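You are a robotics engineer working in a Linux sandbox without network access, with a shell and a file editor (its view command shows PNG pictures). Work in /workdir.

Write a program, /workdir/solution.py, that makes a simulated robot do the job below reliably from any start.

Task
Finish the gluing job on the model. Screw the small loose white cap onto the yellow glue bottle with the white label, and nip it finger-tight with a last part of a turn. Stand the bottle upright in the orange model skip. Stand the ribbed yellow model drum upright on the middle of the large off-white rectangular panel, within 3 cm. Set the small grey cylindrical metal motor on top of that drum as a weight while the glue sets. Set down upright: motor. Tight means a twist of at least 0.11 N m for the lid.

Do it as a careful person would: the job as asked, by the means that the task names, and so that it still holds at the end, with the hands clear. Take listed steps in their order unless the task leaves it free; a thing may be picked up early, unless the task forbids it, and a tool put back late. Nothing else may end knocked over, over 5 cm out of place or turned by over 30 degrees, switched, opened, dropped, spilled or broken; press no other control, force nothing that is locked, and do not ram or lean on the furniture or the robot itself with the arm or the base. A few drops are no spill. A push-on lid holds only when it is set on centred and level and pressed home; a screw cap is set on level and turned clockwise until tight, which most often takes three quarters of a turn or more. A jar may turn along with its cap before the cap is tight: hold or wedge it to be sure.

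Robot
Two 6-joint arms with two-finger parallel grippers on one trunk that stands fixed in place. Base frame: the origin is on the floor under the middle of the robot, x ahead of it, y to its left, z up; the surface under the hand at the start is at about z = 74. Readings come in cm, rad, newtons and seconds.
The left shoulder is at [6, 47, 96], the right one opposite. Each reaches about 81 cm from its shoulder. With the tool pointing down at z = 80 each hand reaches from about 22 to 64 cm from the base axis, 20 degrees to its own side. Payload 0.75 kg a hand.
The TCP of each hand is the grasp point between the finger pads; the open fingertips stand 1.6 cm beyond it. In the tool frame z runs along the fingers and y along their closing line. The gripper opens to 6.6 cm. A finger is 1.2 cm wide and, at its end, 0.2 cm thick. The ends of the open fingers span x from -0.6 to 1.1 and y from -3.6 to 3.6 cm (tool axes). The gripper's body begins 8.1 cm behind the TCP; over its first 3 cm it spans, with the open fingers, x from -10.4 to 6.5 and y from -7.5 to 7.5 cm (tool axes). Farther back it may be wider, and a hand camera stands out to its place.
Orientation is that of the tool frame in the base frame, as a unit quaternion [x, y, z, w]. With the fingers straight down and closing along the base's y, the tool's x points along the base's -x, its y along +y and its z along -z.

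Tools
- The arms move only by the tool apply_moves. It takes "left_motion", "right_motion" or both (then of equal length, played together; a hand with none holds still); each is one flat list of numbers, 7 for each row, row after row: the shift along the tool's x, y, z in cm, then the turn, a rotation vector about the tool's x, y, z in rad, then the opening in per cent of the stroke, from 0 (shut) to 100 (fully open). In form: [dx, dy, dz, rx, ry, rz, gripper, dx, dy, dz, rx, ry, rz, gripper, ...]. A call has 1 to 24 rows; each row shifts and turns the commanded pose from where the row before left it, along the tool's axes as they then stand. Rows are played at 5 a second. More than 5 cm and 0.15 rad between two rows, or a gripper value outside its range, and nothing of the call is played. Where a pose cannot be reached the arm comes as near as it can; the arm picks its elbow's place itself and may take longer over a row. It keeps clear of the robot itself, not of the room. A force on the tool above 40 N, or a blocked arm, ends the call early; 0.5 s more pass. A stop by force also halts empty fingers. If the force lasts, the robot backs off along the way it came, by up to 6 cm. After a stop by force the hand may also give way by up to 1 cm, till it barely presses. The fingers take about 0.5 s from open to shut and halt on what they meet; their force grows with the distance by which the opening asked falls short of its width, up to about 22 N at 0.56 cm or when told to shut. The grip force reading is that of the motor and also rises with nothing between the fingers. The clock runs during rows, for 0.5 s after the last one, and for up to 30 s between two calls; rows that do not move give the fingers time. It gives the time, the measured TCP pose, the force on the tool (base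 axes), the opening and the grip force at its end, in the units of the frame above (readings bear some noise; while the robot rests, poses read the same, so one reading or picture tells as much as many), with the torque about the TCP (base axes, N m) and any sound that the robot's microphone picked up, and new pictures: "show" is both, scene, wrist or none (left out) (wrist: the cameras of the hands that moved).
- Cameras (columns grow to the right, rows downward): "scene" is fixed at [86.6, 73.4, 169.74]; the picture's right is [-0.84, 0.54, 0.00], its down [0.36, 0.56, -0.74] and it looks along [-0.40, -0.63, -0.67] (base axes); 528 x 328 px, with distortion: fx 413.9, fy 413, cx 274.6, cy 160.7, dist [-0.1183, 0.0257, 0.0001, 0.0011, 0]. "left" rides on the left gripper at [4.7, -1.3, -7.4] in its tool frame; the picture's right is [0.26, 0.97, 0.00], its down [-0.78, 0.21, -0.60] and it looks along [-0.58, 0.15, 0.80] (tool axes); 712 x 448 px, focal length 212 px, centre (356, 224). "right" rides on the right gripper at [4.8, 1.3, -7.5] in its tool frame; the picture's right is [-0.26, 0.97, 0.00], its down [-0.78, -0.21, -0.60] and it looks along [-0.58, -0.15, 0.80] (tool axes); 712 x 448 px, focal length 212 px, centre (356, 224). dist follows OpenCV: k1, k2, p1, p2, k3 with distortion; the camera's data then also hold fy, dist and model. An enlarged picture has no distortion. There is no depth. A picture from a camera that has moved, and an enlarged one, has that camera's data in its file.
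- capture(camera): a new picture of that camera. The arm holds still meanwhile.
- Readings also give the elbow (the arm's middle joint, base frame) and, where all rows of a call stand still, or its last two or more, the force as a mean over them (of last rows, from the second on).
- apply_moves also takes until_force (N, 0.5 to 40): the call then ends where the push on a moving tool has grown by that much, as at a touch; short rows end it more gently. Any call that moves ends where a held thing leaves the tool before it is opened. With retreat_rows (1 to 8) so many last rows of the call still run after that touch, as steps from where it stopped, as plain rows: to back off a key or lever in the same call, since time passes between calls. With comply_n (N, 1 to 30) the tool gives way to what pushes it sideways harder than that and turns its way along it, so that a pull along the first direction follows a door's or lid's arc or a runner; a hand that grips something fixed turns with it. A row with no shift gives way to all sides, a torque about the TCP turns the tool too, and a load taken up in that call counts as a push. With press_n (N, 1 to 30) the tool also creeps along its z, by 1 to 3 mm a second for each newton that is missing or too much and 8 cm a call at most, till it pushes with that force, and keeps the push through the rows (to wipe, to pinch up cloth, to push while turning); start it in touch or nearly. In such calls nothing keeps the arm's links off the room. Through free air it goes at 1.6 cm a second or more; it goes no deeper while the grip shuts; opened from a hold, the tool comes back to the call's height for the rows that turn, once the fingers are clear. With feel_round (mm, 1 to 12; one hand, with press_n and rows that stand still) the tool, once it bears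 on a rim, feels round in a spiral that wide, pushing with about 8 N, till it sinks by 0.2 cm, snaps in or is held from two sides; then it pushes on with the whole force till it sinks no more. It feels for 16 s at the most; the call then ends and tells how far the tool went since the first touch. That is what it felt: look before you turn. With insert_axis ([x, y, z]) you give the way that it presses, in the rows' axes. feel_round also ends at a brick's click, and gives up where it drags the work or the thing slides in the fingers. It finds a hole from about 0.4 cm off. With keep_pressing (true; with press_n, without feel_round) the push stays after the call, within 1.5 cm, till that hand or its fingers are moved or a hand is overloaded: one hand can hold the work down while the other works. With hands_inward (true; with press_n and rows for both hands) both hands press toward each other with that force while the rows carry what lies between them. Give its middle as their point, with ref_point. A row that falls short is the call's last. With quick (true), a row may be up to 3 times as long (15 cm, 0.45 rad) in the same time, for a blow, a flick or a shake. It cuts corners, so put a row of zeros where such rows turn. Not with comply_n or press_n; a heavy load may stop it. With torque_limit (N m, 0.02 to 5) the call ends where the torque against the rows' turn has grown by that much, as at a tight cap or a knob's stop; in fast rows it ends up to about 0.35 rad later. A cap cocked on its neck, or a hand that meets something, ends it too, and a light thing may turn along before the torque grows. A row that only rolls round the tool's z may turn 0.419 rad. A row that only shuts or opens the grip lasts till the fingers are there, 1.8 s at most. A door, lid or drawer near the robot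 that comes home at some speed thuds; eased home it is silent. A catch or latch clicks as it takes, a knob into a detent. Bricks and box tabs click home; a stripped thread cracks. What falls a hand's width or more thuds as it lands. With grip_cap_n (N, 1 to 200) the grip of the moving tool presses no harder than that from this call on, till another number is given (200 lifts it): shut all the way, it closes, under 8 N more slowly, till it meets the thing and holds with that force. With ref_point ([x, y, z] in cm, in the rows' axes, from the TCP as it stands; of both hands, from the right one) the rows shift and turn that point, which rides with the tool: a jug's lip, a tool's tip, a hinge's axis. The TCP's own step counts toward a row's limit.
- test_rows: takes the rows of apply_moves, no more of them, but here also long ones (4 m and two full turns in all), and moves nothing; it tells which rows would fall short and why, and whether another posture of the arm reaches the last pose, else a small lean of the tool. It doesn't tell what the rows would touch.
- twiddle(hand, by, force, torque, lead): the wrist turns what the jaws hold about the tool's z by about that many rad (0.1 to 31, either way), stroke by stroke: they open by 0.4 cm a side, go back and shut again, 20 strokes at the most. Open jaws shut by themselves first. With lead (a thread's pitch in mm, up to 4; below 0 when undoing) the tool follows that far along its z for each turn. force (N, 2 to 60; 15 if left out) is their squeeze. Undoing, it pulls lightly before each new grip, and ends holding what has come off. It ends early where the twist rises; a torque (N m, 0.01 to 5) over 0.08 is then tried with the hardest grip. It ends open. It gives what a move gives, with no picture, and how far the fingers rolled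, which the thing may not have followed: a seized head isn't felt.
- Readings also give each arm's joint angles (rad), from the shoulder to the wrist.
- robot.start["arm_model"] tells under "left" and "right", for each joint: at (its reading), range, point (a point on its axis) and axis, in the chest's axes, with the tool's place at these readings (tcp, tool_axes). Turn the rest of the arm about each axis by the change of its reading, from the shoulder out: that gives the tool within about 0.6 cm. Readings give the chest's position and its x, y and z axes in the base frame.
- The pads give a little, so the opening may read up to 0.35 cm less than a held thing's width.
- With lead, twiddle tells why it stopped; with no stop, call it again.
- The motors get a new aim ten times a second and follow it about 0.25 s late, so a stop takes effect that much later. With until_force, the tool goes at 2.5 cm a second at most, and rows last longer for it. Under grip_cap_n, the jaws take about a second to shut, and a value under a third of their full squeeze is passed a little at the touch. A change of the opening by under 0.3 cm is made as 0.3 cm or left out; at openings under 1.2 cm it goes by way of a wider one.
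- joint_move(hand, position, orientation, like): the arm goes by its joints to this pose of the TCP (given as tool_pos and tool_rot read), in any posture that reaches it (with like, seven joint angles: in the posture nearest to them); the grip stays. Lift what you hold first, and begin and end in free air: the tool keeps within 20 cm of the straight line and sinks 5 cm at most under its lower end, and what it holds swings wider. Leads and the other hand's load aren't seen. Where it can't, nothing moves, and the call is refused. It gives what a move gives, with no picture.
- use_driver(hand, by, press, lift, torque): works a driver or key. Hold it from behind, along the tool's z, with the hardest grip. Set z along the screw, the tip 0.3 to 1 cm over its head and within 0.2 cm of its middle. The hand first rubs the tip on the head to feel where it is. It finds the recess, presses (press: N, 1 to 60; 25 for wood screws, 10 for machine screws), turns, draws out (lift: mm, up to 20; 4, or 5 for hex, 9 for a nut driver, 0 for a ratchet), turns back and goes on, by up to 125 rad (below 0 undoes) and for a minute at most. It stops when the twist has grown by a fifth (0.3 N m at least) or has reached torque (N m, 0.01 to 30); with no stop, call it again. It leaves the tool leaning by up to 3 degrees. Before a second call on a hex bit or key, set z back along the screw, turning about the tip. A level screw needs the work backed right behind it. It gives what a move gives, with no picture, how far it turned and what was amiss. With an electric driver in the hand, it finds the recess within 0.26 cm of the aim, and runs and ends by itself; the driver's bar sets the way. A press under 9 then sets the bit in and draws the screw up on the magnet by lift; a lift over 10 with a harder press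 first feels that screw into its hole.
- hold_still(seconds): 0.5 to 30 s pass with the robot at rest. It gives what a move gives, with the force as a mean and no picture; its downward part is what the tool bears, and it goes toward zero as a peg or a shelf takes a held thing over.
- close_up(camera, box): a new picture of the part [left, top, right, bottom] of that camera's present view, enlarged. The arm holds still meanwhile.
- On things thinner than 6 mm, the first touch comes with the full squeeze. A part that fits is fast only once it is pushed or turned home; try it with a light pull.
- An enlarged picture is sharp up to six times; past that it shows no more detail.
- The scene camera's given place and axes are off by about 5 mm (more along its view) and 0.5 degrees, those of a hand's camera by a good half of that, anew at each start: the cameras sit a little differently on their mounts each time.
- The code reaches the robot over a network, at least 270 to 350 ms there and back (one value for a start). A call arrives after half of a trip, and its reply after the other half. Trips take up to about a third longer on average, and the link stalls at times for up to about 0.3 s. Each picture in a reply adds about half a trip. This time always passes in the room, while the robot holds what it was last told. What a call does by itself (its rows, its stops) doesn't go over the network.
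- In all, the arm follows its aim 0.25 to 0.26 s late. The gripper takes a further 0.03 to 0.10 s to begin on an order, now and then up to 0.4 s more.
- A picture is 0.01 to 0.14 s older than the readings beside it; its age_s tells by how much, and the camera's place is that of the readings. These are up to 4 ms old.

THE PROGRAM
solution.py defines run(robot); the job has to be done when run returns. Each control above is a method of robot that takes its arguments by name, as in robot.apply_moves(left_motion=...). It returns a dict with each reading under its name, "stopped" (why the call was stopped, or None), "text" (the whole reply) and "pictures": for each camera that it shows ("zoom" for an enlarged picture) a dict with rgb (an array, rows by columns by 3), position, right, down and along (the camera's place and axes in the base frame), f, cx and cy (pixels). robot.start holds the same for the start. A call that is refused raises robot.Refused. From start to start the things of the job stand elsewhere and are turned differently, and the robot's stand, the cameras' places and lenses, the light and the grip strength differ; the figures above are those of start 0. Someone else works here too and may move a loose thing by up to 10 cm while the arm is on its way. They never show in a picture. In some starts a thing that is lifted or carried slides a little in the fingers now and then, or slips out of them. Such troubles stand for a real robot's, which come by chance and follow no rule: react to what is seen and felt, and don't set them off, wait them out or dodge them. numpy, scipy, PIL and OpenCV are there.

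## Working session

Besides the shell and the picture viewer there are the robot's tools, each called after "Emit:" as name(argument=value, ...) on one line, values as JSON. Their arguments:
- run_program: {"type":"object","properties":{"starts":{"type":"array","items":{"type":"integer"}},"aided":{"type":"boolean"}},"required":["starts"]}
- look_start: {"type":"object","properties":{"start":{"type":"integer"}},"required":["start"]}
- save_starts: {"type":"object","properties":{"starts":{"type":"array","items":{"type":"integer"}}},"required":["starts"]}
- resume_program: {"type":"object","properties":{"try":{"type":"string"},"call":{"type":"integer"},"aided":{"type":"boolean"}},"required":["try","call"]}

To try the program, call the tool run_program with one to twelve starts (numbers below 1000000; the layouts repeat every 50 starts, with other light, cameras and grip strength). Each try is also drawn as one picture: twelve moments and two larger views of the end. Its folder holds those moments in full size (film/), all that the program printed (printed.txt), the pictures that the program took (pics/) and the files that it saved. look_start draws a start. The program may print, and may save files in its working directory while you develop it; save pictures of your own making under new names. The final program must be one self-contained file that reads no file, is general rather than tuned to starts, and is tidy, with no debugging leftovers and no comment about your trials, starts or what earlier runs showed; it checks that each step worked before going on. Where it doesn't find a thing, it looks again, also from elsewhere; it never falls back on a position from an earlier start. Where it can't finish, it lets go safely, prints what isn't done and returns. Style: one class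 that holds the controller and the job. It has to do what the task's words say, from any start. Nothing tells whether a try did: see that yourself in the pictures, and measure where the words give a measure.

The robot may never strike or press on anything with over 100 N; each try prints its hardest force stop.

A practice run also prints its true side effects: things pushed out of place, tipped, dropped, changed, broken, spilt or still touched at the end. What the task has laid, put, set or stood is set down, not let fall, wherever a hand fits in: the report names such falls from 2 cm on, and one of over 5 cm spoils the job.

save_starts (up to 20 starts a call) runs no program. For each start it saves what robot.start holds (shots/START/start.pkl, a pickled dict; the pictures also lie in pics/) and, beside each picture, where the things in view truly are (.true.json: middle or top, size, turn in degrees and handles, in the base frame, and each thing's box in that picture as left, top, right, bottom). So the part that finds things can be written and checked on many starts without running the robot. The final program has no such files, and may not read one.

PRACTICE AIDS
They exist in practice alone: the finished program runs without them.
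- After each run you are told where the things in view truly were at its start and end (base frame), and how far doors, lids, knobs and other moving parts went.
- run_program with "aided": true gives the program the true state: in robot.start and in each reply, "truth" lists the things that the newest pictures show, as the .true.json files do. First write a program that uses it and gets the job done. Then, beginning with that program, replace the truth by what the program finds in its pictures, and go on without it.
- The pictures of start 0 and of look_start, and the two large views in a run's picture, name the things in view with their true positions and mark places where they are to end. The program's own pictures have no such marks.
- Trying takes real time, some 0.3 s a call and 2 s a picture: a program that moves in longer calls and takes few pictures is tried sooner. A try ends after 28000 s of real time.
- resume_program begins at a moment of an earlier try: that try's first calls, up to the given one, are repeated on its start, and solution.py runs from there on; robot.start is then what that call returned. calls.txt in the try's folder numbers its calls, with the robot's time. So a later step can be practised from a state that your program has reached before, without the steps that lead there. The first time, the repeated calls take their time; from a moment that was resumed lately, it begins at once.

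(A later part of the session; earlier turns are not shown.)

View /workdir/v/152.png

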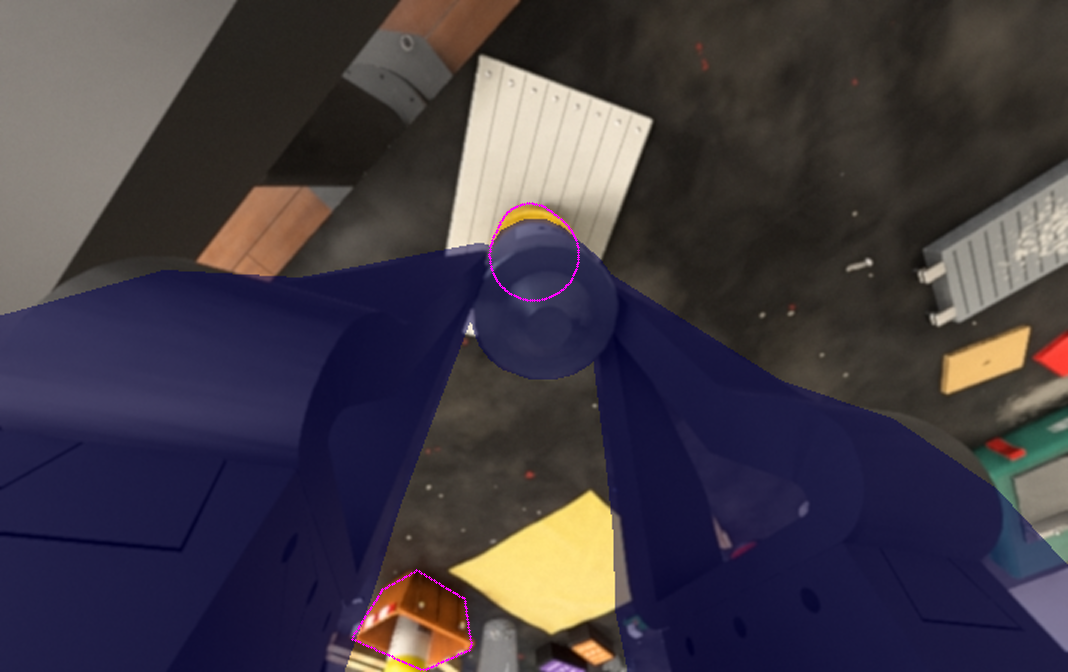

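```bash
cd /workdir && cat src/g_ctrl.py
```

```text
# ---------------------------------------------------------------------------------------------
# The robot and its job

class Setback(Exception):
    """A step did not work out. The job looks at the bench again and goes on from what it finds."""


class GluingJob:
    def __init__(self, robot):
        self.robot = robot
        self.troubles = (Setback, robot.Refused, np.linalg.LinAlgError)
        self.left, self.right = self.arms = [make_arm(name, robot.start) for name in ("left", "right")]
        self.reading = None
        self.take_readings(robot.start)
        for arm in self.arms:
            view = make_view(robot.start["pictures"][arm.name])
            position, axes, _ = read_pose(arm, arm.q)
            arm.camera, arm.camera_axes = (view.position - position) @ axes, axes.T @ view.axes
        self.scene_picture = robot.start["pictures"]["scene"]
        self.scene = make_view(self.scene_picture)
        self.bench_map = self.spots = None
        *self.things, self.neck = make_things()
        self.panel, self.skip, self.drum, self.bottle, self.motor, self.cap = self.things
        self.capped = False

    # Moving

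    def take_readings(self, reply):
        """Note where the joints stand; the pose readings are finer than those of the joints."""
        self.reading = reply
        for arm in self.arms:
            q = np.array(reply[arm.name + "_joint angles"])[JOINTS]
            position, axes, jacobian = read_pose(arm, q)
            read_axes = Rotation.from_quat(reply[arm.name + "_tool_rot"]).as_matrix()
            weights = np.array([0.1, 0.1, 0.1, 1, 1, 1])
            miss = np.r_[reply[arm.name + "_tool_pos"] - position, turn_vector(read_axes @ axes.T)] * weights
            jacobian = jacobian * weights[:, None]
            q = q + np.linalg.solve(jacobian.T @ jacobian + 0.3 * np.eye(6), jacobian.T @ miss)
            if arm.q is not None:
                arm.play = arm.play + arm.q - q
            arm.q, arm.width = q, reply[arm.name + "_grip_width"]

    def play_rows(self, arm, rows, aim=None, **options):
        """Play rows of six numbers with the arm's present opening. aim is where they lead the joints, and
        with what lead. Gives why the arm stopped early, or None."""
        percent = float(np.clip(100 * arm.opening / STROKE, 0, 100))
        for first in range(0, len(rows), 24):
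            motion = [float(value) for row in rows[first:first + 24] for value in (*row, percent)]
            reply = self.robot.apply_moves(**{arm.name + "_motion": motion}, **options)
            stopped = reply["stopped"] or ("out of reach" if "out of reach" in reply["text"] else None)
            if stopped:
                break
        arm.q, arm.play = aim or (arm.q, arm.play)
        self.take_readings(reply)
        if stopped or "press_n" in options:
            arm.play = SAG
        return stopped

    def follow(self, arm, path, touch=False):
        """Lead the joints along a path; in a short move through free air, learn their friction."""
        rows, play, run = rows_along(arm, path)
        reversed_, short = play * arm.play < -0.5 * arm.band ** 2, np.abs(path - arm.q).max() < 0.25
        stopped = self.play_rows(arm, rows, (path[-1], play))
        if stopped:
            raise Setback(f"the {arm.name} arm stopped: {stopped}")
        if not touch:
            shortfall = (path[-1] - arm.q) * np.sign(run) * reversed_ * short
            arm.band = np.clip(arm.band + 0.3 * shortfall, 0.5 * JOINT_PLAY, 1.8 * JOINT_PLAY)
            arm.play = np.where(np.abs(run) > 0.002, np.sign(run) * arm.band, np.clip(arm.play, -arm.band, arm.band))

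    def relax(self, arm, play=np.zeros(6)):
        """Take the push off a hand that bears on something, but for this lead of its joints."""
        (position, axes, _), (goal, goal_axes, _) = read_pose(arm, arm.q + arm.play), read_pose(arm, arm.q + play)
        row = np.r_[(goal - position) @ axes, turn_vector(axes.T @ goal_axes)] / 2
        self.play_rows(arm, [row, row], (arm.q, play))

    def roll(self, arm, angle, step, **options):
        """Turn the last joint alone. Gives why it stopped early, or None."""
        count = max(1, math.ceil(abs(angle) / step))
        aim = arm.q + [0, 0, 0, 0, 0, angle * np.sign(arm.axes[5] @ arm.tcp_axes[:, 2])], arm.play
        return self.play_rows(arm, [[0, 0, 0, 0, 0, angle / count]] * count, aim, **options)

    def pose(self, arm):
        return true_pose(arm, arm.q)[:2]

    def move(self, arm, *poses, step=2.5, touch=False):
        """Go straight from pose to pose, with a gentle start and stop."""
        poses = [self.pose(arm), *poses]
        spins = [turn_vector(after[1] @ before[1].T) for before, after in zip(poses, poses[1:])]
        way = np.cumsum([0] + [max(norm(after[0] - before[0]) / step, norm(spin) / 0.1, 1e-3)
                               for before, after, spin in zip(poses, poses[1:], spins)])
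        q, path = arm.q, []
        for stop in np.interp(eased(way[-1]) * way[-1], way, np.arange(len(way))):
            leg = min(int(stop), len(spins) - 1)
            (start, axes), end, part = poses[leg], poses[leg + 1][0], stop - leg
            q = solve_joints(arm, start + (end - start) * part, turn(spins[leg] * part) @ axes, q)
            path.append(q)
        self.follow(arm, path, touch)

    def settle(self, arm, position, axes, tolerance=0.15):
        """Go to a pose nearby, and again while friction leaves the hand short of it."""
        for _ in range(4):
            now, now_axes = self.pose(arm)
            if norm(now - position) < tolerance and norm(turn_vector(axes @ now_axes.T)[:2]) < 0.02:
                break
            self.move(arm, (position, axes), step=1.5)

    def bodies(self, *without):
        """The convex bodies of the things that are not in a hand."""
        return [body for thing in self.loose_things() if thing.position is not None
                and all(thing is not other for other in without) for body in bodies_of(thing)]

    def ground(self, *without, hand=()):
        """Height maps of all that a hand has to keep clear of, with the bodies of the other hand if given."""
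        return height_maps([PLATFORM, *self.bodies(*without), *hand])

    def ground_for(self, arm):
        return self.ground(hand=self.hand_in_place(self.other(arm)))

    def hand_in_place(self, arm):
        position, axes = self.pose(arm)
        return [position + body @ axes.T for body in hand_bodies(arm.width)]

    def other(self, arm):
        return self.left if arm is self.right else self.right

    def sweep(self, arm, goal):
        """Go to a posture by the joints. Rows cannot lead the wrist through its straight position, so that
        stretch is left to the robot's own joint move."""
        _, *crossing, _ = waypoints(arm.q, goal)
        if crossing:
            enter, leave = crossing
            self.follow(arm, joint_path(arm, arm.q, enter))
            position, axes, _ = read_pose(arm, leave)
            reply = self.robot.joint_move(hand=arm.name, position=position.tolist(), like=np.insert(leave, 2, 0).tolist(),
                                          orientation=Rotation.from_matrix(axes).as_quat().tolist())
            arm.q, arm.play = leave, SAG
            self.take_readings(reply)
        self.follow(arm, joint_path(arm, arm.q, goal))

    def travel(self, arm, position, axes):
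        """Bring a hand to a pose: up as far as needed, across by the joints, and down."""
        heights, points, (start, start_axes) = self.ground_for(arm)[2], points_with_load(arm), self.pose(arm)
        for level in BENCH_Z + np.array([10, 13, 16, 19, 22, 26, 30]):
            ends = [np.r_[place[:2], max(place[2], level)] for place in (start, position)]
            first = solve_joints(arm, ends[0], start_axes, arm.q)
            last = solve_joints(arm, ends[1], axes, posture(arm, ends[1], axes))
            stops = waypoints(first, last)
            poses = (true_pose(arm, q) for leg in zip(stops, stops[1:]) for q in joint_path(arm, *leg))
            if all(headroom(place + points @ turned.T, heights) > TRAVEL_HEIGHT for place, turned, _ in poses):
                break
        if ends[0][2] > start[2]:
            self.move(arm, (ends[0], start_axes))
        self.sweep(arm, last)
        if ends[1][2] > position[2]:
            self.move(arm, (position, axes))

    def park(self, arm):
        position = PARK * [1, arm.side, 1]
        if norm(self.pose(arm)[0] - position) > 3:
            self.travel(arm, position, tool_axes(bearing(arm, position)))

    def set_opening(self, arm, width):
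        arm.opening = width
        self.play_rows(arm, [[0] * 6])

    # Looking

    def hand_view(self, arm, picture):
        position, axes = self.pose(arm)
        view = make_view(picture, axes @ arm.camera_axes, position + axes @ arm.camera)
        for body in hand_bodies(arm.width)[:-len(HAND_BOXES)]:
            blank_out(view.clear, view, position + body @ axes.T, view.f * 0.012)
        return view

    def capture(self, arm):
        return self.hand_view(arm, self.robot.capture(camera=arm.name)["pictures"][arm.name])

    def scene_view(self, points):
        """An enlarged picture from the scene camera that holds these points, without the robot's arms."""
        local = (points - self.scene.position) @ make_view(self.scene_picture).axes
        rays = local[:, :2] / local[:, 2:]
        k1, k2 = self.scene_picture.get("dist", (0, 0))[:2]
        spread = np.minimum((rays ** 2).sum(1, keepdims=True), 1.0)
        pixels = self.scene.f * rays * (1 + k1 * spread + k2 * spread ** 2) + self.scene.centre
        picture = self.robot.close_up(camera="scene", box=zoom_box(pixels, self.scene.size))["pictures"]["zoom"]
        view = make_view(picture, self.scene.axes, self.scene.position)
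        for arm in self.arms:
            position, axes = self.pose(arm)
            wrist, elbow = position - WRIST_LENGTH * axes[:, 2], np.array(self.reading[arm.name + "_elbow"])
            links = [np.vstack([end + 4 * np.vstack([np.eye(3), -np.eye(3)]) for end in (elbow, joint)])
                     for joint in (wrist, arm.shoulder)]
            for body in links + self.hand_in_place(arm):
                blank_out(view.clear, view, body, view.f * 0.002)
        return view

    def scene_views(self):
        return [self.scene_view(on_bench(list(itertools.product(xs, ys)))) for xs, ys in SCENE_TILES]

    def hand_views(self, height):
        """Pictures of the bench from both hands, which then go back to rest."""
        views = []
        for arm in self.arms:
            for x, y, lean in LOOKOUTS:
                self.travel(arm, np.array([x, y * arm.side, height]), tool_axes(0, lean))
                views.append(self.look(arm))
            self.park(arm)
        return views

    def look(self, arm):
        """A picture from a hand, which also corrects what is known of the hand's pose."""
        view = self.capture(arm)
        cov = register(view, self.bench_map, 1.2)
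        if cov is not None:
            learn_pose(arm, view, cov)
            position, axes = self.pose(arm)
            view.position, view.axes = position + axes @ arm.camera, axes @ arm.camera_axes
        return view

    def map_bench(self):
        """Look over the bench with all three cameras, bring them into one frame and find the things."""
        shots = []
        for arm in self.arms:
            self.park(arm)
        for arm in self.arms:
            pictures = [self.robot.start["pictures"][arm.name]]
            for x, y, lean in LOOKOUTS:
                self.travel(arm, np.array([x, y * arm.side, LOOKOUT_Z]), tool_axes(0, lean))
                pictures.append(self.robot.capture(camera=arm.name)["pictures"][arm.name])
                shots.append((arm, arm.q, pictures[-1]))
            arm.camera = locate_camera(arm, [make_view(picture) for picture in pictures])
            self.park(arm)
        scene_views = self.scene_views()
        hand_views, now = [], [arm.q for arm in self.arms]
        for arm, arm.q, picture in shots:
            hand_views.append(self.hand_view(arm, picture))
        scene_map = merge_textures([bench_texture(view) for view in scene_views])
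        tilt = scene_tilt(self.scene, scene_map, [view for view in hand_views if register(view, scene_map, 4.0) is not None])
        for view in scene_views + [self.scene]:
            view.axes = tilt @ view.axes
        texture, seen = merge_textures([bench_texture(view) for view in scene_views])
        self.bench_map, matched = (texture, seen / 8), []
        for (arm, arm.q, _), view in zip(shots, hand_views):
            cov = register(view, self.bench_map, 4.0)
            if cov is not None:
                learn_pose(arm, view, cov)
                matched.append(view)
        self.left.q, self.right.q = now
        self.survey(scene_views + matched)
        bare = bare_bench(self.bench_map, matched) | (height_maps(self.bodies())[1] > BENCH_Z)
        room, inland = (ndimage.distance_transform_edt(area)[::16, ::16] * MAP_CELL
                        for area in (bare, ndimage.binary_fill_holes(bare)))
        self.spots = map_points(np.argwhere((room > 3.0) & (inland > 4.5)) * 16)
        self.bench_map = merge_textures([self.bench_map] + [bench_texture(view) for view in matched])

    def footing(self, thing, place):
        """A place at the height of what a thing would stand on there."""
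        for support, floor in ((self.panel, self.panel.height), (self.skip, SKIP_FLOOR)):
            if thing.round and support.position is not None:
                if (np.abs((place - support.position) @ support.axes)[:2] < support.half).all():
                    return on_bench(place, floor)
        return on_bench(place)

    def fit_among_others(self, thing, views, position, axes):
        """Fit a thing near a pose, leaving out what the round things before it hide."""
        others = [other for other in self.things if other is not thing and other.round and other.position is not None]
        top, open_views = position + thing.height * UP, []
        for view in views:
            nearer = [other for other in others
                      if norm(other.position + other.height * UP - view.position) < norm(top - view.position)]
            open_views.append(masked(view, [body for other in nearer for body in bodies_of(other)]))
        return fit_resting(open_views, thing, position, axes)

    def search(self, thing, views, near=None, lying=False):
        """Search the views for a thing, apart from the others; for a lying one only on or near the bare bench.
        Gives the best telling fit, or None."""
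        def allowed(places):
            result = (np.abs(places - WORK_MIDDLE)[..., :2] < SEARCH_AREA).all(-1)
            if near is not None:
                result &= norm((places - near)[..., :2]) < 14
            if lying:
                result &= KDTree(self.spots).query(places)[0] < 8
            for other in self.things:
                if other is not thing and thing.round and other.round and other.position is not None:
                    result &= norm((places - other.position - other.axes @ other.middle)[..., :2]) > other.half[0] + 0.5
            return result
        fits = []
        for place, yaw in likely_places(views, thing, allowed, lying)[:12 if near is None else 4]:
            foot = self.footing(thing, place)
            if lying:
                both = [self.fit_among_others(thing, views, foot + thing.half[0] * UP - axes @ thing.middle, axes)
                        for axes in (tool_axes(yaw, math.pi / 2), tool_axes(yaw, -math.pi / 2))]
                fits += [max(both, key=functools.partial(bung_sign, views, thing))] if thing is self.drum else both
            else:
                fits.append(self.fit_among_others(thing, views, foot, turn([0, 0, yaw])))
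            if best_of(fits, SURE):
                break
        return best_of(fits, thing.telling)

    def find(self, thing, views, near=None):
        """Fit a thing where it was last seen or where the job puts it, or else search for it."""
        poses = [] if thing.position is None else [(thing.position, thing.axes)]
        if thing.round and near is None and self.carrier(thing).position is not None and not self.in_place(thing):
            poses.append((self.goal(thing), np.eye(3)))
        fits = [self.fit_among_others(thing, views, *pose) for pose in poses]
        if near is not None and math.isnan(fits[0].score):
            return None if thing.round else SimpleNamespace(position=thing.position, axes=thing.axes, score=0.0)
        known = best_of(fits, FAIR)
        to_beat = known.score + CLEARLY if known else FAIR
        return best_of(fits, thing.telling) or best_of([self.search(thing, views, near)], to_beat) or known
```

```bash
cd /workdir && cat src/i_cap.py src/j_main.py
```

```text
    # Capping

    def plan_capping(self):
        """The best place to cap the bottle at, with the grasps of the hand that holds it and of the hand
        that turns the cap, and the moves that bring bottle and cap to where these hands can take them."""
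        bottle, ground, options = self.bottle, self.ground(self.bottle, self.cap), []
        for holder in self.arms:
            for site in [bottle.position, *self.free_spots(bottle)]:
                top = site + (NECK_TOP + 1) * UP
                cost = strain(self.other(holder), top, tool_axes(0)) + strain(self.other(holder), top + 4 * UP, tool_axes(0))
                if cost < math.inf:
                    hold = best_grasp(holder, bottle, HOLD_LEAN, site, ground, HOLD_HEIGHT)
                    distance = norm(site - bottle.position)
                    options.append((cost / 2 + hold.cost + 0.02 * distance + RELAY_COST * (distance > 0), site, hold))
        best = SimpleNamespace(cost=math.inf)
        for cost, site, hold in sorted(options, key=lambda option: option[0])[:25]:
            if cost < best.cost:
                move = None if site is bottle.position else self.plan_transfer(bottle, bottle.position, site)
                cost += 0 if move is None else move.cost / 2
            if cost < best.cost:
                plan = self.plan_cap(site, hold)
                if cost + plan.cost < best.cost:
                    best, best.cost, best.bottle_move = plan, cost + plan.cost, move
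        return best

    def plan_cap(self, site, hold):
        """Where the cap has to stand to be taken from straight above while the other hand holds the bottle."""
        cap, capper, home = self.cap, self.other(hold.arm), self.bottle.position
        if self.in_place(cap):
            return SimpleNamespace(cost=0.0, site=site, hold=hold, cap_move=None)
        position, axes = grasp_pose(hold, site)
        self.bottle.position = site
        ground = self.ground(cap, hand=[position + body @ axes.T for body in hand_bodies(hold.width)])
        options = []
        for spot in [cap.position, *self.free_spots(cap)]:
            if norm(spot - site) < 22 or spot is cap.position:
                take = best_grasp(capper, cap, 0.0, spot, ground)
                options.append((take.cost + 0.03 * norm(spot - site) + RELAY_COST * (spot is not cap.position), spot, take))
        best = SimpleNamespace(cost=math.inf)
        for cost, spot, take in sorted(options, key=lambda option: option[0])[:6]:
            if cost < best.cost:
                move = None if spot is cap.position else self.plan_transfer(cap, cap.position, spot)
                cost += 0 if move is None else move.cost / 2
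                if cost < best.cost:
                    best = SimpleNamespace(cost=cost, site=site, hold=hold, spot=spot, take=take, cap_move=move)
        self.bottle.position = home
        return best

    def free_spots(self, thing):
        """Places on the bare bench where a thing can rest well apart from the others."""
        room = thing.grip_height if lies(thing.axes) else thing.half[0]
        taken = ndimage.distance_transform_edt(self.ground(thing)[0] <= BENCH_Z) * MAP_CELL < room + 1.5
        return self.spots[~taken[cells_of(self.spots)]]

    def hold_bottle(self, grasp):
        """Take the standing bottle from the side. A level hand sees no bench, so it steers by the bottle."""
        arm, bottle = grasp.arm, self.bottle
        arm.opening = grasp.width
        steep = tool_axes(bearing(arm, bottle.position), 0.6)
        self.travel(arm, bottle.position + 7 * UP - 10 * steep[:, 2], steep)
        self.watch(arm, bottle)
        foot = bottle.position
        position, axes = grasp_pose(grasp, foot)
        self.travel(arm, position + 7 * UP, axes)
        for lift in (3.0, 0.8):
            self.settle(arm, position + lift * UP, axes, 0.4)
            foot = self.find_neck(self.capture(arm), foot, 0.3)
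            position, axes = grasp_pose(grasp, foot)
        self.grip(arm, bottle, position, axes)
        self.relax(arm, SAG / 2)

    def find_neck(self, view, foot, height_doubt):
        """Where a view puts the foot of the bottle, by the yellow part above its label."""
        fit = fit_outline([view], self.neck, foot, np.eye(3), np.diag([0.5, 0.5, height_doubt, 0.01, 0.01, 0]) ** 2, 0.6)
        if not fit.score > self.neck.telling:
            raise Setback("the bottle is not where it was")
        return fit.position

    def capping_grasp(self, hold):
        """The grasp of the cap on the neck, rolled so that its strokes keep clear of the holding hand."""
        arm, foot = self.other(hold.arm), self.bottle.position
        swing = wrap(bearing(hold.arm, foot) + hold.swing - bearing(arm, foot))
        limit = arm.limits[5, 1] - FREE_ROLL - 0.11
        return SimpleNamespace(arm=arm, lean=0.0, swing=np.clip(swing, -limit, limit) + FREE_ROLL, width=3.4)

    def set_cap_on(self, grasp):
        """Centre the cap just over the neck and press it down onto the thread; if it stays on the rim, feel round."""
        arm = grasp.arm

        def over_neck(gap):
            return self.carry_pose(grasp, self.bottle.position + (NECK_TOP + gap) * UP, grasp.swing)
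        for attempt in range(12):
            self.move(arm, over_neck(0.4), step=0.6)
            self.watch(arm, self.bottle)
            if norm((self.cap.position - self.bottle.position)[:2]) < 0.18 + 0.02 * attempt:
                for push in ({"press_n": 8}, {"press_n": 12}, {"press_n": 8, "feel_round": 4}):
                    self.play_rows(arm, [[0] * 6] * 6, **push)
                    position, axes = self.pose(arm)
                    if (position + axes @ arm.load - self.bottle.position)[2] < NECK_TOP - 0.5 * CAP_DEPTH:
                        arm.held, self.cap.position, self.cap.axes = None, self.goal(self.cap), np.eye(3)
                        return
            self.move(arm, over_neck(1.3), step=0.8, touch=True)
        raise Setback("the cap did not go onto the neck")

    def stroke_start(self, grasp):
        foot = self.bottle.position
        return foot + (NECK_TOP - 0.7 + FINGERTIP) * UP, tool_axes(bearing(grasp.arm, foot) + grasp.swing)

    def regrip_cap(self, grasp, rolled=0.0):
        """Take the cap anew, with the hand rolled so far on from the start of a stroke."""
        arm, (position, axes) = grasp.arm, self.stroke_start(grasp)
        axes = axes @ turn([0, 0, rolled])
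        self.relax(arm)
        self.set_opening(arm, grasp.width)
        self.roll(arm, turn_vector(self.pose(arm)[1].T @ axes)[2], 0.3)
        self.grip(arm, self.cap, position, axes, tolerance=0.3)

    def tighten(self, grasp):
        """Turn the cap clockwise, stroke by stroke, till its twist stops the wrist; then nip it with a fresh grip.
        A cap that binds within the first strokes may be cocked, so it is backed off and started anew."""
        arm, strokes, snug = grasp.arm, 0, False
        for _ in range(20):
            self.regrip_cap(grasp)
            if not snug:
                snug = self.roll(arm, 2 * FREE_ROLL, 0.1, torque_limit=STOP_TORQUE) or self.twist(arm) > TIGHT_TORQUE
                strokes += 1
            elif not self.nip(arm):
                snug = False
            elif strokes >= LEAST_STROKES:
                return
            else:
                for _ in range(strokes + 1):
                    self.regrip_cap(grasp, 2 * FREE_ROLL)
                    self.roll(arm, -2 * FREE_ROLL, 0.1)
                strokes, snug = 0, False
        raise Setback("the cap does not get tight")

    def nip(self, arm):
        """Turn on in small steps till the twist is firm or the fingers slip. Gives whether the cap is tight."""
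        twists = []
        for _ in range(14):
            self.roll(arm, 0.035, 0.035)
            twists.append(self.twist(arm))
            if twists[-1] > FIRM_TORQUE:
                return True
        return np.mean(twists[-7:]) > TIGHT_TORQUE

    def twist(self, arm):
        """The torque against a clockwise turn of a hand that points down."""
        return self.reading[arm.name + "_wrist_torque"][2]

    def cap_bottle(self):
        """Bring bottle and cap to where both hands can work, or if they are there, screw the cap on."""
        bottle, cap = self.bottle, self.cap
        plan = self.plan_capping()
        if plan.cost == math.inf:
            return self.make_room(cap, 2 * ELBOW_ROOM, cap.position, bottle.position)
        if plan.bottle_move is not None:
            return self.transfer(bottle, plan.bottle_move, lambda: plan.site)
        if plan.cap_move is not None:
            return self.transfer(cap, plan.cap_move, lambda: plan.spot)
        holder, grasp = plan.hold.arm, self.capping_grasp(plan.hold)
        self.park(grasp.arm)
        self.hold_bottle(plan.hold)
        if self.in_place(cap):
            grasp.arm.opening = grasp.width
            position, axes = self.stroke_start(grasp)
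            self.travel(grasp.arm, position + 3 * UP, axes)
            self.watch(grasp.arm, bottle)
        else:
            self.pick_up(cap, plan.take)
            self.carry(grasp, lambda: bottle.position + NECK_TOP * UP, bottle)
            self.set_cap_on(grasp)
        self.tighten(grasp)
        self.capped, self.things = True, self.things[:-1]
        bottle.parts[1] = cap.parts[0] + (NECK_TOP - CAP_DEPTH - 0.3) * UP
        bottle.height = bottle.parts[1][:, 2].max()
        self.let_go(grasp.arm, grasp.width, 4.0)
        self.park(grasp.arm)
        self.let_go(holder, STROKE, 7.0)
        self.park(holder)

    # The job

    def carrier(self, thing):
        """What a thing is to end on or in."""
        return {"cap": self.bottle, "bottle": self.skip, "drum": self.panel, "motor": self.drum}[thing.name]

    def goal(self, thing):
        carrier = self.carrier(thing)
        height = {"cap": NECK_TOP - CAP_DEPTH, "bottle": SKIP_FLOOR}.get(thing.name, carrier.height)
        return carrier.position + height * UP

    def in_place(self, thing):
        if thing.position is None or self.carrier(thing).position is None:
            return False
        offset = thing.position - self.goal(thing)
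        return abs(offset[2]) < 0.5 and norm(offset) < (1.0 if self.carrier(thing).round else 2.0)

    def open_steps(self):
        """What is not done yet, in its order."""
        steps = [(not lies(thing.axes), f"stand the {thing.name} up again", functools.partial(self.stand_up, thing))
                 for thing in self.things]
        steps += [(self.capped, "screw the cap on", self.cap_bottle)]
        steps += [(self.in_place(thing), f"stand the {thing.name} on the {self.carrier(thing).name}",
                   functools.partial(self.deliver, thing)) for thing in (self.bottle, self.drum, self.motor)]
        return [(words, step) for done, words, step in steps if not done]

    def grasp_lying(self, thing, spot, ground):
        """The best grasp of a lying thing at a spot; one that can stand it up is preferred."""
        heading = math.atan2(*thing.axes[1::-1, 2])
        grasps = [make_grasp(arm, thing, lean, wrap(heading - bearing(arm, spot)), thing.half[0], spot, ground)
                  for arm in self.arms for lean in (RAISING_LEAN, *LEANS)]
        return min(grasps, key=lambda grasp: grasp.cost + (grasp.lean != RAISING_LEAN) * (RELAY_COST + abs(grasp.lean)))

    def stand_up(self, thing):
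        """Stand up a thing that has fallen over, or where no grasp allows that, move it so that one does."""
        spot = grip_spot(thing)
        grasp = self.grasp_lying(thing, spot, self.ground(thing))
        if grasp.cost < math.inf:
            self.park(self.other(grasp.arm))
            self.pick_up(thing, grasp)
            self.put_aside(grasp.arm)
        elif any(norm((other.position - spot)[:2]) < ELBOW_ROOM for other in self.movable(thing)):
            self.make_room(thing, ELBOW_ROOM, spot)
        else:
            self.draw_clear(thing)

    def draw_clear(self, thing):
        """Draw a lying thing away from what it rests against, with the fingertips astride its top."""
        ground, start, spots = self.ground(thing), grip_spot(thing), self.free_spots(thing)
        spots = spots[np.argsort(norm(spots - start))[:20]]
        goal = next((spot for spot in spots if self.grasp_lying(thing, spot, ground).cost < math.inf), None)
        heading, height = math.atan2(*thing.axes[1::-1, 2]), 2 * thing.half[0] + 2.5
        grasps = [make_grasp(arm, thing, lean, wrap(heading + flip - bearing(arm, start)), height, start, ground)
                  for arm, lean, flip in itertools.product(self.arms, LEANS, (0, math.pi))]
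        grasp = min(grasps, key=lambda grasp: grasp.cost + 3 * abs(grasp.lean))
        if goal is None or grasp.cost == math.inf:
            raise Setback(f"the {thing.name} lies out of reach")
        arm, shift = grasp.arm, on_bench(goal) - on_bench(start)
        self.park(self.other(arm))
        arm.opening = thing.half[0]
        self.travel(arm, *grasp_pose(grasp, start))
        self.watch(arm, thing)
        position, axes = grasp_pose(grasp, grip_spot(thing) - 0.3 * thing.grip_height * thing.axes[:, 2])
        self.settle(arm, position, axes, 0.3)
        self.move(arm, (position - 2.0 * UP, axes), step=0.7, touch=True)
        for rows in ([[0] * 6] * 8, [np.r_[shift @ axes / 20, 0, 0, 0]] * 22):
            self.play_rows(arm, rows, press_n=8)
        thing.position = thing.position + shift
        self.let_go(arm, arm.opening, 5.0)
        self.watch(arm, thing)

    def put_aside(self, arm):
        """Stand the load on a free place nearby."""
        thing, ground, lean = arm.held, self.ground_for(arm), arm.grasp.lean
        spots = self.free_spots(thing)
        spots = [self.footing(thing, thing.position)] if not len(spots) else spots[np.argsort(norm(spots - thing.position))]
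        if lies(thing.axes) and lean != RAISING_LEAN:
            return self.lay_down(arm, spots[:60], ground)
        lean += lies(thing.axes) * math.pi / 2
        arm.grasp, spot = min(((best_grasp(arm, thing, lean, spot, ground), spot) for spot in spots[:60]),
                              key=lambda option: option[0].cost + 0.15 * norm(option[1] - thing.position))
        if lies(thing.axes):
            self.travel(arm, *self.carry_pose(arm.grasp, spot + 2 * CARRY_HEIGHT * UP, arm.grasp.swing))
            self.watch(arm)
        self.carry(arm.grasp, lambda: spot)
        self.set_down(arm.grasp, spot)

    def lay_down(self, arm, spots, ground):
        """Lay the load down on one of the spots, turned so that it can be stood up from there."""
        thing, options = arm.held, []
        for spot, swing in itertools.product(spots, np.radians([-130, -100, 100, 130])):
            grasp, later = (make_grasp(arm, thing, lean, swing, thing.half[0], spot, ground)
                            for lean in (arm.grasp.lean, RAISING_LEAN))
            options.append((grasp.cost + min(later.cost, 10) + 0.15 * norm(spot - thing.position), grasp, spot))
        _, grasp, spot = min(options, key=lambda option: option[0])
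        position, axes = grasp_pose(grasp, spot)
        self.travel(arm, position + CARRY_HEIGHT * UP, axes)
        self.watch(arm)
        gap = headroom(np.vstack(bodies_of(thing)), ground[0])
        self.move(arm, (self.pose(arm)[0] - (gap + 0.3) * UP, axes), step=0.6, touch=True)
        self.leave_load(grasp, BENCH_Z + thing.half[0], tool_axes(bearing(arm, spot) + grasp.swing, math.pi / 2))

    def clear_hands(self):
        """Stand down what a hand still holds, and bring both hands to rest, the upper one first."""
        for arm in sorted(self.arms, key=lambda arm: -self.pose(arm)[0][2]):
            thing = arm.held
            if thing is not None:
                self.take_readings(self.robot.hold_still(seconds=1.0))
                if self.grips(arm, thing):
                    self.put_aside(arm)
                else:
                    thing.position, thing.axes, arm.held = self.footing(thing, thing.position), np.eye(3), None
            if arm.opening == 0:
                self.let_go(arm, min(STROKE, arm.width + 2.4), 5.0)
            self.park(arm)

    def take_stock(self):
        """Find all things anew with all three cameras; look again from lower down if any is missing."""
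        self.clear_hands()
        views = self.hand_views(LOOKOUT_Z) + self.scene_views()
        if self.survey(views):
            close = self.hand_views(LOOKOUT_Z - 7)
            lost = self.survey(views + close) and self.survey(close)
            if lost:
                raise Setback("not found: " + ", ".join(thing.name for thing in lost))

    def work(self):
        """Take the open steps in their order, and take stock after each setback and at the end.
        Gives whether the job was then seen to be done."""
        setbacks = collections.Counter()
        known = all(thing.position is not None for thing in self.things)
        for _ in range(MOST_STEPS):
            try:
                if not known or not self.open_steps():
                    self.take_stock()
                    if not self.open_steps():
                        return True
                known = True
                self.open_steps()[0][1]()
            except self.troubles as setback:
                print("Setback:", setback)
                known = False
                setbacks[str(setback)] += 1
                if setbacks[str(setback)] >= MOST_REPEATS:
                    break
        return False

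    def run(self):
        with contextlib.suppress(*self.troubles):
            self.map_bench()
        if self.spots is not None and self.work():
            return
        for _ in range(3):
            with contextlib.suppress(*self.troubles):
                self.clear_hands()
        print("Not done:", "; ".join(words for words, _ in self.open_steps()) or "the last look at the finished work")


def run(robot):
    GluingJob(robot).run()
```

```bash
cd /workdir && grep -H -E "^ +(motor|drum|bottle|cap) [lr] l-" runs/0[3-6]*/log.txt | cut -c1-120; echo; grep -H "^!!" runs/05[0-9]*/log.txt runs/06*/log.txt | cut -c1-160
```

```text
runs/064_start152/log.txt:   motor l l-12 c0.9 [25. -0.]>[28. 16.]

runs/052_start100/log.txt:!! carry @216: the left arm stopped: stopped in row 6 (left hand): the held thing left the tool; the commanded pose is now the measure
runs/052_start102/log.txt:!! hold_bottle @53: the cap has been moved
runs/052_start105/log.txt:!! carry @140: the right arm stopped: stopped in row 8 (right hand): the held thing left the tool; the commanded pose is now the measu
runs/052_start105/log.txt:!! pick_up @187: the drum is not where it was
runs/052_start107/log.txt:!! pick_up @150: the drum has been moved
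runs/052_start107/log.txt:!! pick_up @211: the motor has slid in the fingers
runs/053_start113/log.txt:!! pick_up @196: the drum has been moved
runs/053_start115/log.txt:!! carry @189: the drum has slid in the fingers
runs/053_start115/log.txt:!! carry @192: the drum has slid in the fingers
runs/053_start117/log.txt:!! set_cap_on @113: the bottle is not where it was
runs/053_start119/log.txt:!! pick_up @167: the bottle has slid in the fingers
runs/059_start132/log.txt:!! pick_up @174: the drum has been moved
runs/059_start136/log.txt:!! carry @133: the right arm stopped: stopped in row 7 (right hand): the held thing left the tool; the commanded pose is now the measu
runs/059_start136/log.txt:!! carry @168: the right arm stopped: stopped in row 7 (right hand): the held thing left the tool; the commanded pose is now the measu
runs/059_start136/log.txt:!! make_room @193: there is no room to move the bottle
runs/059_start136/log.txt:!! make_room @213: there is no room to move the bottle
runs/059_start136/log.txt:!! make_room @233: there is no room to move the bottle
runs/059_start136/log.txt:!! make_room @253: there is no room to move the bottle
runs/059_start137/log.txt:!! set_down @147: the right arm stopped: stopped in row 2 (right hand): the force on the tool passed its limit at 40 N (the readings a
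runs/059_start137/log.txt:!! carry @150: the bottle has slid in the fingers
runs/059_start137/log.txt:!! set_down @194: the bottle has slid in the fingers
runs/059_start137/log.txt:!! carry @197: the bottle has slid in the fingers
runs/059_start73/log.txt:!! pick_up @212: the motor has been moved
runs/060_start136/log.txt:!! draw_clear @10: the bottle is not where it was
runs/060_start136/log.txt:!! draw_clear @42: the bottle is not where it was
runs/060_start136/log.txt:!! set_down @101: the bottle is not where it was
runs/062_start136/log.txt:!! draw_clear @11: the bottle is not where it was
runs/062_start136/log.txt:!! set_down @70: the bottle is not where it was
runs/064_start152/log.txt:!! carry @201: the drum is not where it was
runs/064_start153/log.txt:!! pick_up @152: the drum has been moved
runs/064_start155/log.txt:!! pick_up @187: the drum has been moved
```

```bash
cd /workdir && cat src/d_thing.py | sed -n 1,330p
```

```text
# ---------------------------------------------------------------------------------------------
# Finding and measuring the things

def lathe(*profile):
    """The corners of a round, convex part, from pairs of height and radius."""
    angles = np.linspace(0, 2 * math.pi, 48, endpoint=False)
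    return np.array([[radius * math.cos(a), radius * math.sin(a), z] for z, radius in profile for a in angles])


def block(*levels):
    """The corners of a square-cut, convex part, from triples of height, half length and half width."""
    return np.array([[x * a, y * b, z] for z, x, y in levels for a in (-1, 1) for b in (-1, 1)])


def make_thing(name, colours, telling, grip_height, *parts, cut=False):
    """A thing's frame has its origin in the middle of its foot. telling is the score of a fit that sets it
    apart from the clutter. The lower rim of a cut one is no true edge."""
    corners = np.vstack(parts)
    return SimpleNamespace(name=name, colours=colours, telling=telling, grip_height=grip_height, parts=list(parts),
                           round=grip_height is not None, height=corners[:, 2].max(), half=corners[:, :2].max(0),
                           middle=(parts[0].min(0) + parts[0].max(0)) / 2, edges_from=corners[:, 2].min() + cut * 0.01,
                           position=None, axes=np.eye(3))


def make_things():
    """The things of the job, and last the part of the bottle above its label."""
    shoulder = [(6.2, 2.02), (6.5, 2.02), (7.0, 1.89), (7.5, 1.47), (7.95, 1.05)]
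    neck = lathe((7.9, 0.8), (NECK_TOP, 0.8))
    return [make_thing("panel", ("white",), 0.68, None, block((0, 7.95, 4.95), (0.8, 7.95, 4.95))),
            make_thing("skip", ("orange", "white"), 0.55, None,
                       block((0, 4.0, 2.85), (4.55, 5.35, 3.25), (4.55, 4.95, 3.95))),
            make_thing("drum", ("yellow",), 0.7, 4.3, lathe((0, 2.1), (6.3, 2.1))),
            make_thing("bottle", ("yellow", "white"), 0.66, 5.4, lathe((0, 1.77), (0.25, 2.02), *shoulder), neck),
            make_thing("motor", ("green", "white"), 0.6, 3.6,
                       lathe((0, 1.84), (4.95, 1.84)), lathe((4.95, 1.1), (5.6, 0.45))),
            make_thing("cap", ("white",), 0.72, 1.0, lathe((0, 1.1), (1.48, 1.1), (1.6, 1.03))),
            make_thing("neck", ("yellow",), FAIR, HOLD_HEIGHT, lathe(*shoulder), neck, cut=True)]


def colour_classes(view):
    """How much each pixel looks yellow, orange, white or grey-green, judged against the bench's grey."""
    if view.colours is None:
        rgb = cv2.GaussianBlur(view.rgb, (0, 0), 0.8).astype(np.float32)
        few = rgb[::4, ::4][view.clear[::4, ::4] > 0]
        grey = few[(np.ptp(few, axis=1) < 0.3 * few.max(1) + 4) & (few.max(1) < 130) & (few.max(1) > 20)]
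        bench = np.median(grey, axis=0) if len(grey) > 200 else np.array([64, 60, 54.0])
        value = rgb.max(2)
        tint = bench / bench.mean() / BENCH_TINT
        red, green, blue = np.moveaxis(rgb / (1 + (tint - 1) * ramp(value, 255, 235)[..., None]), 2, 0)
        colour = (np.maximum(red, green) - blue) / (value + 10)
        hue = (green - blue) / np.maximum(red - blue, 1)
        view.colours = {
            "yellow": ramp(colour, 0.3, 0.45) * ramp(hue, 0.58, 0.68)
            + ramp(colour, 0.08, 0.16) * ramp(np.minimum(red, green), 225, 240),
            "orange": ramp(colour + 0.25 * ramp(value, 170, 220), 0.45, 0.6) * ramp(hue, 0.7, 0.6),
            "white": ramp(np.abs(colour), 0.33, 0.22) * ramp(value - bench.max(), 5, 80),
            "green": ramp((green - red) / (value + 10), -0.01, 0.03) * ramp(colour, 0.4, 0.3) * ramp(colour, 0.0, 0.04)}
        view.colours = {name: np.minimum(image, 1).astype(np.float32) for name, image in view.colours.items()}
    return view.colours


def likeness(view, colours):
    if colours not in view.likeness:
        view.likeness[colours] = np.maximum.reduce([colour_classes(view)[name] for name in colours]) * view.clear
    return view.likeness[colours]


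def outline(view, thing, position, axes, count=90):
    """Points, in the thing's frame, that lie on its outline in a view, and the outward normals there."""
    hulls = []
    for part in thing.parts:
        pixels = project(view, position + part @ axes.T)
        order = cv2.convexHull(pixels.astype(np.float32), returnPoints=False).ravel()
        order = np.r_[order, order[0]]
        hulls.append((part[order], pixels[order], np.diff(pixels[order], axis=0)))
    spacing = sum(norm(sides).sum() for _, _, sides in hulls) / count + 1e-6
    points, normals = [], []
    for corners, pixels, sides in hulls:
        way = np.r_[0, np.cumsum(norm(sides) + 1e-9)]
        stops = np.interp(np.arange(spacing / 2, way[-1], spacing), way, np.arange(len(way)))
        side, part = stops.astype(int), (stops % 1)[:, None]
        places = pixels[side] + sides[side] * part
        shown = np.ones(len(side), bool)
        for _, other, other_sides in hulls:
            if other is not pixels:
                offsets = places[:, None] - other[:-1]
                shown &= (offsets[..., 0] * other_sides[:, 1] > offsets[..., 1] * other_sides[:, 0]).any(1)
        points.append((corners[side] + (corners[side + 1] - corners[side]) * part)[shown])
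        normals.append((sides[side, ::-1] * [1, -1] / (norm(sides[side])[:, None] + 1e-9))[shown])
    return np.vstack(points), np.vstack(normals)


def find_edges(view, thing, position, axes, reach):
    """For points of the outline: where the edge lies along the normal (cm), how sure that is (0 to 1),
    and how the outline would follow a shift and a turn of the thing."""
    points, normals = outline(view, thing, position, axes)
    levers = points @ axes.T
    local = (position + levers - view.position) @ view.axes
    pixels = project(view, position + levers)
    shown = (local[:, 2] > 2) & (sample(view.clear, pixels, nearest=True) > 0) & (points[:, 2] >= thing.edges_from)
    levers, local, pixels, normals = levers[shown], local[shown], pixels[shown], normals[shown]
    scale = view.f / local[:, 2]
    step = np.maximum(reach * scale / 8, 0.5)[:, None]
    offsets = np.arange(-24, 25) * step
    line = pixels[:, None] + normals[:, None] * offsets[..., None]
    colour, like = sample(view.rgb, line).astype(np.float32), sample(likeness(view, thing.colours), line)
    change = norm(ndimage.gaussian_filter1d(colour, 1.2, axis=1, order=1)) * 5
    inside, outside = (ndimage.uniform_filter1d(like, 5, axis=1, origin=origin) for origin in (2, -2))
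    inside, outside = np.roll(inside, 1, axis=1), np.roll(outside, -1, axis=1)
    edge = np.sqrt(change / 60) * (change / (change + 12)) * inside * (1 - 0.8 * outside)
    edge *= ndimage.minimum_filter1d(sample(view.clear, line, nearest=True), 7, axis=1)
    peaks = (change[:, 1:-1] >= change[:, :-2]) & (change[:, 1:-1] > change[:, 2:])
    merit = edge[:, 1:-1] * peaks * np.exp(-0.5 * (np.arange(-23, 24) / 9) ** 2)
    row, best = np.arange(len(line)), merit.argmax(1) + 1
    found = offsets[row, best] + step[:, 0] * np.clip(peak_offset(*(change[row, best + i] for i in (-1, 0, 1))), -1, 1)
    pull = np.c_[normals, -(normals * local[:, :2]).sum(1) / local[:, 2]] @ view.axes.T
    middle = project(view, position + axes @ thing.middle)
    core, halo = middle + (pixels - middle) * 0.6, pixels + normals * (0.5 * scale[:, None] + 1)
    fill = np.subtract(*(sample(likeness(view, thing.colours), at).sum() / (sample(view.clear, at).sum() + 1)
                         for at in (core, halo)))
    return SimpleNamespace(fill=fill, miss=found / scale, sure=ramp(merit.max(1, initial=0), 0.03, 0.4), pixel=1 / scale,
                           slope=np.c_[pull, np.cross(levers, pull)])


def fit_outline(views, thing, position, axes, doubt, reach):
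    """The pose at which a thing's outline lies on the edges in the views. doubt is the covariance of
    the given pose; its score, from 0 to 1, is the part of the outline that the better views show."""
    change = np.zeros(6)
    for reach in [reach] + [fine for fine in (0.6, 0.35, 0.2) if fine <= reach] + [0.12, 0.12]:
        edges = [find_edges(view, thing, position + change[:3], turn(change[3:]) @ axes, reach) for view in views]
        miss, sure, pixel, slope = (np.concatenate([getattr(found, key) for found in edges])
                                    for key in ("miss", "sure", "pixel", "slope"))
        miss, noise = miss + slope @ change, np.hypot(0.7 * pixel, 0.04)
        for slack in (reach, reach / 2, reach / 4, reach / 4):
            weights = sure / noise ** 2 / (1 + (miss - slope @ change) ** 2 / (slack ** 2 + noise ** 2)) ** 2 / 8
            change = doubt @ np.linalg.solve((slope.T * weights) @ slope @ doubt + np.eye(6), slope.T @ (weights * miss))
    shown = {}
    for view, found in zip(views, edges):
        if len(found.miss) > (35 if thing.round else 20):
            part = np.mean(found.sure * (np.abs(found.miss) < 0.1 + found.pixel)) * ramp(found.fill, 0.0, 0.45)
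            shown[tuple(view.position)] = max(part, shown.get(tuple(view.position), 0))
    score = np.mean(sorted(shown.values())[len(shown) // 3:]) if shown else math.nan
    return SimpleNamespace(position=position + change[:3], axes=turn(change[3:]) @ axes, score=score)


def lies(axes):
    return axes[2, 2] < 0.7


def fit_resting(views, thing, position, axes):
    """Fit a thing that may only have shifted and turned on what it rests on."""
    yaw = 0.2 if lies(axes) or not thing.round else 0.0
    return fit_outline(views, thing, position, axes, np.diag([1, 1, 0, 0, 0, yaw]) ** 2, 0.6)


def best_of(fits, least):
    return max((fit for fit in fits if fit and fit.score > least), key=lambda fit: fit.score, default=None)


def bodies_of(thing):
    return [thing.position + part @ thing.axes.T for part in thing.parts]


def bung_sign(views, drum, fit):
    """Above zero where the views show the grey bung on a fit's top, below zero where they show a plain face."""
    ring, signs = fit.position + lathe(*((drum.height, radius) for radius in (1.1, 1.3, 1.5))) @ fit.axes.T, []
    for view in views:
        sight, pixels = view.position - ring.mean(0), project(view, ring)
        if view.f * (sight @ fit.axes[:, 2]) / (sight @ sight) > 2.5 and sample(view.clear, pixels).all():
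            red, _, blue = sample(view.rgb, pixels).T
            greyness = blue / (red + 10.0)
            signs.append(greyness.max() - np.median(greyness) - 0.14)
    return max(signs, default=0.0)


def likely_places(views, thing, allowed, lying):
    """Places on the bench, each with a yaw, at which the views show a patch of the thing's colour and size,
    the best first."""
    cell, body, disc = 2 * MAP_CELL, thing.parts[0], thing.round and not lying
    wide = body[body[:, 0] > 0.95 * thing.half[0], 2]
    half, heights = thing.half, (wide.min(), wide.max())
    if lying:
        half, heights = np.array([thing.middle[2], thing.half[0]]) + 0.4 * thing.half[0], thing.half[:1]
    places = map_points(np.dstack(np.mgrid[:MAP_SHAPE[0]:2, :MAP_SHAPE[1]:2]))
    span = int((norm(half) + 1) / cell)
    offsets = np.dstack(np.mgrid[-span:span + 1, -span:span + 1]) * cell
    yaws = [0.0] if disc else np.arange(12) * math.pi / 12
    scores = np.ones((len(yaws),) + places.shape[:2])
    for height in heights:
        pixels = [project(view, places + height * UP) for view in views]
        layer = sum(sample(likeness(view, thing.colours), at) for view, at in zip(views, pixels))
        layer /= 0.3 + sum(sample(view.clear, at) for view, at in zip(views, pixels))
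        for score, yaw in zip(scores, yaws):
            gap = norm(offsets) - half[0] if disc else (np.abs(offsets @ turn([0, 0, yaw])[:2, :2]) - half).max(-1)
            inside, ring = gap < 0, (gap > 0.2) & (gap < 1)
            np.minimum(score, cv2.filter2D(layer, -1, inside / inside.sum() - ring / ring.sum()), out=score)
    best = scores.max(0)
    peaks = np.argwhere((best == ndimage.maximum_filter(best, 7)) & (best > 0.04) & allowed(places))
    peaks = sorted(map(tuple, peaks), key=lambda peak: -best[peak])
    return [(places[peak], yaws[scores[:, peak[0], peak[1]].argmax()]) for peak in peaks]
```

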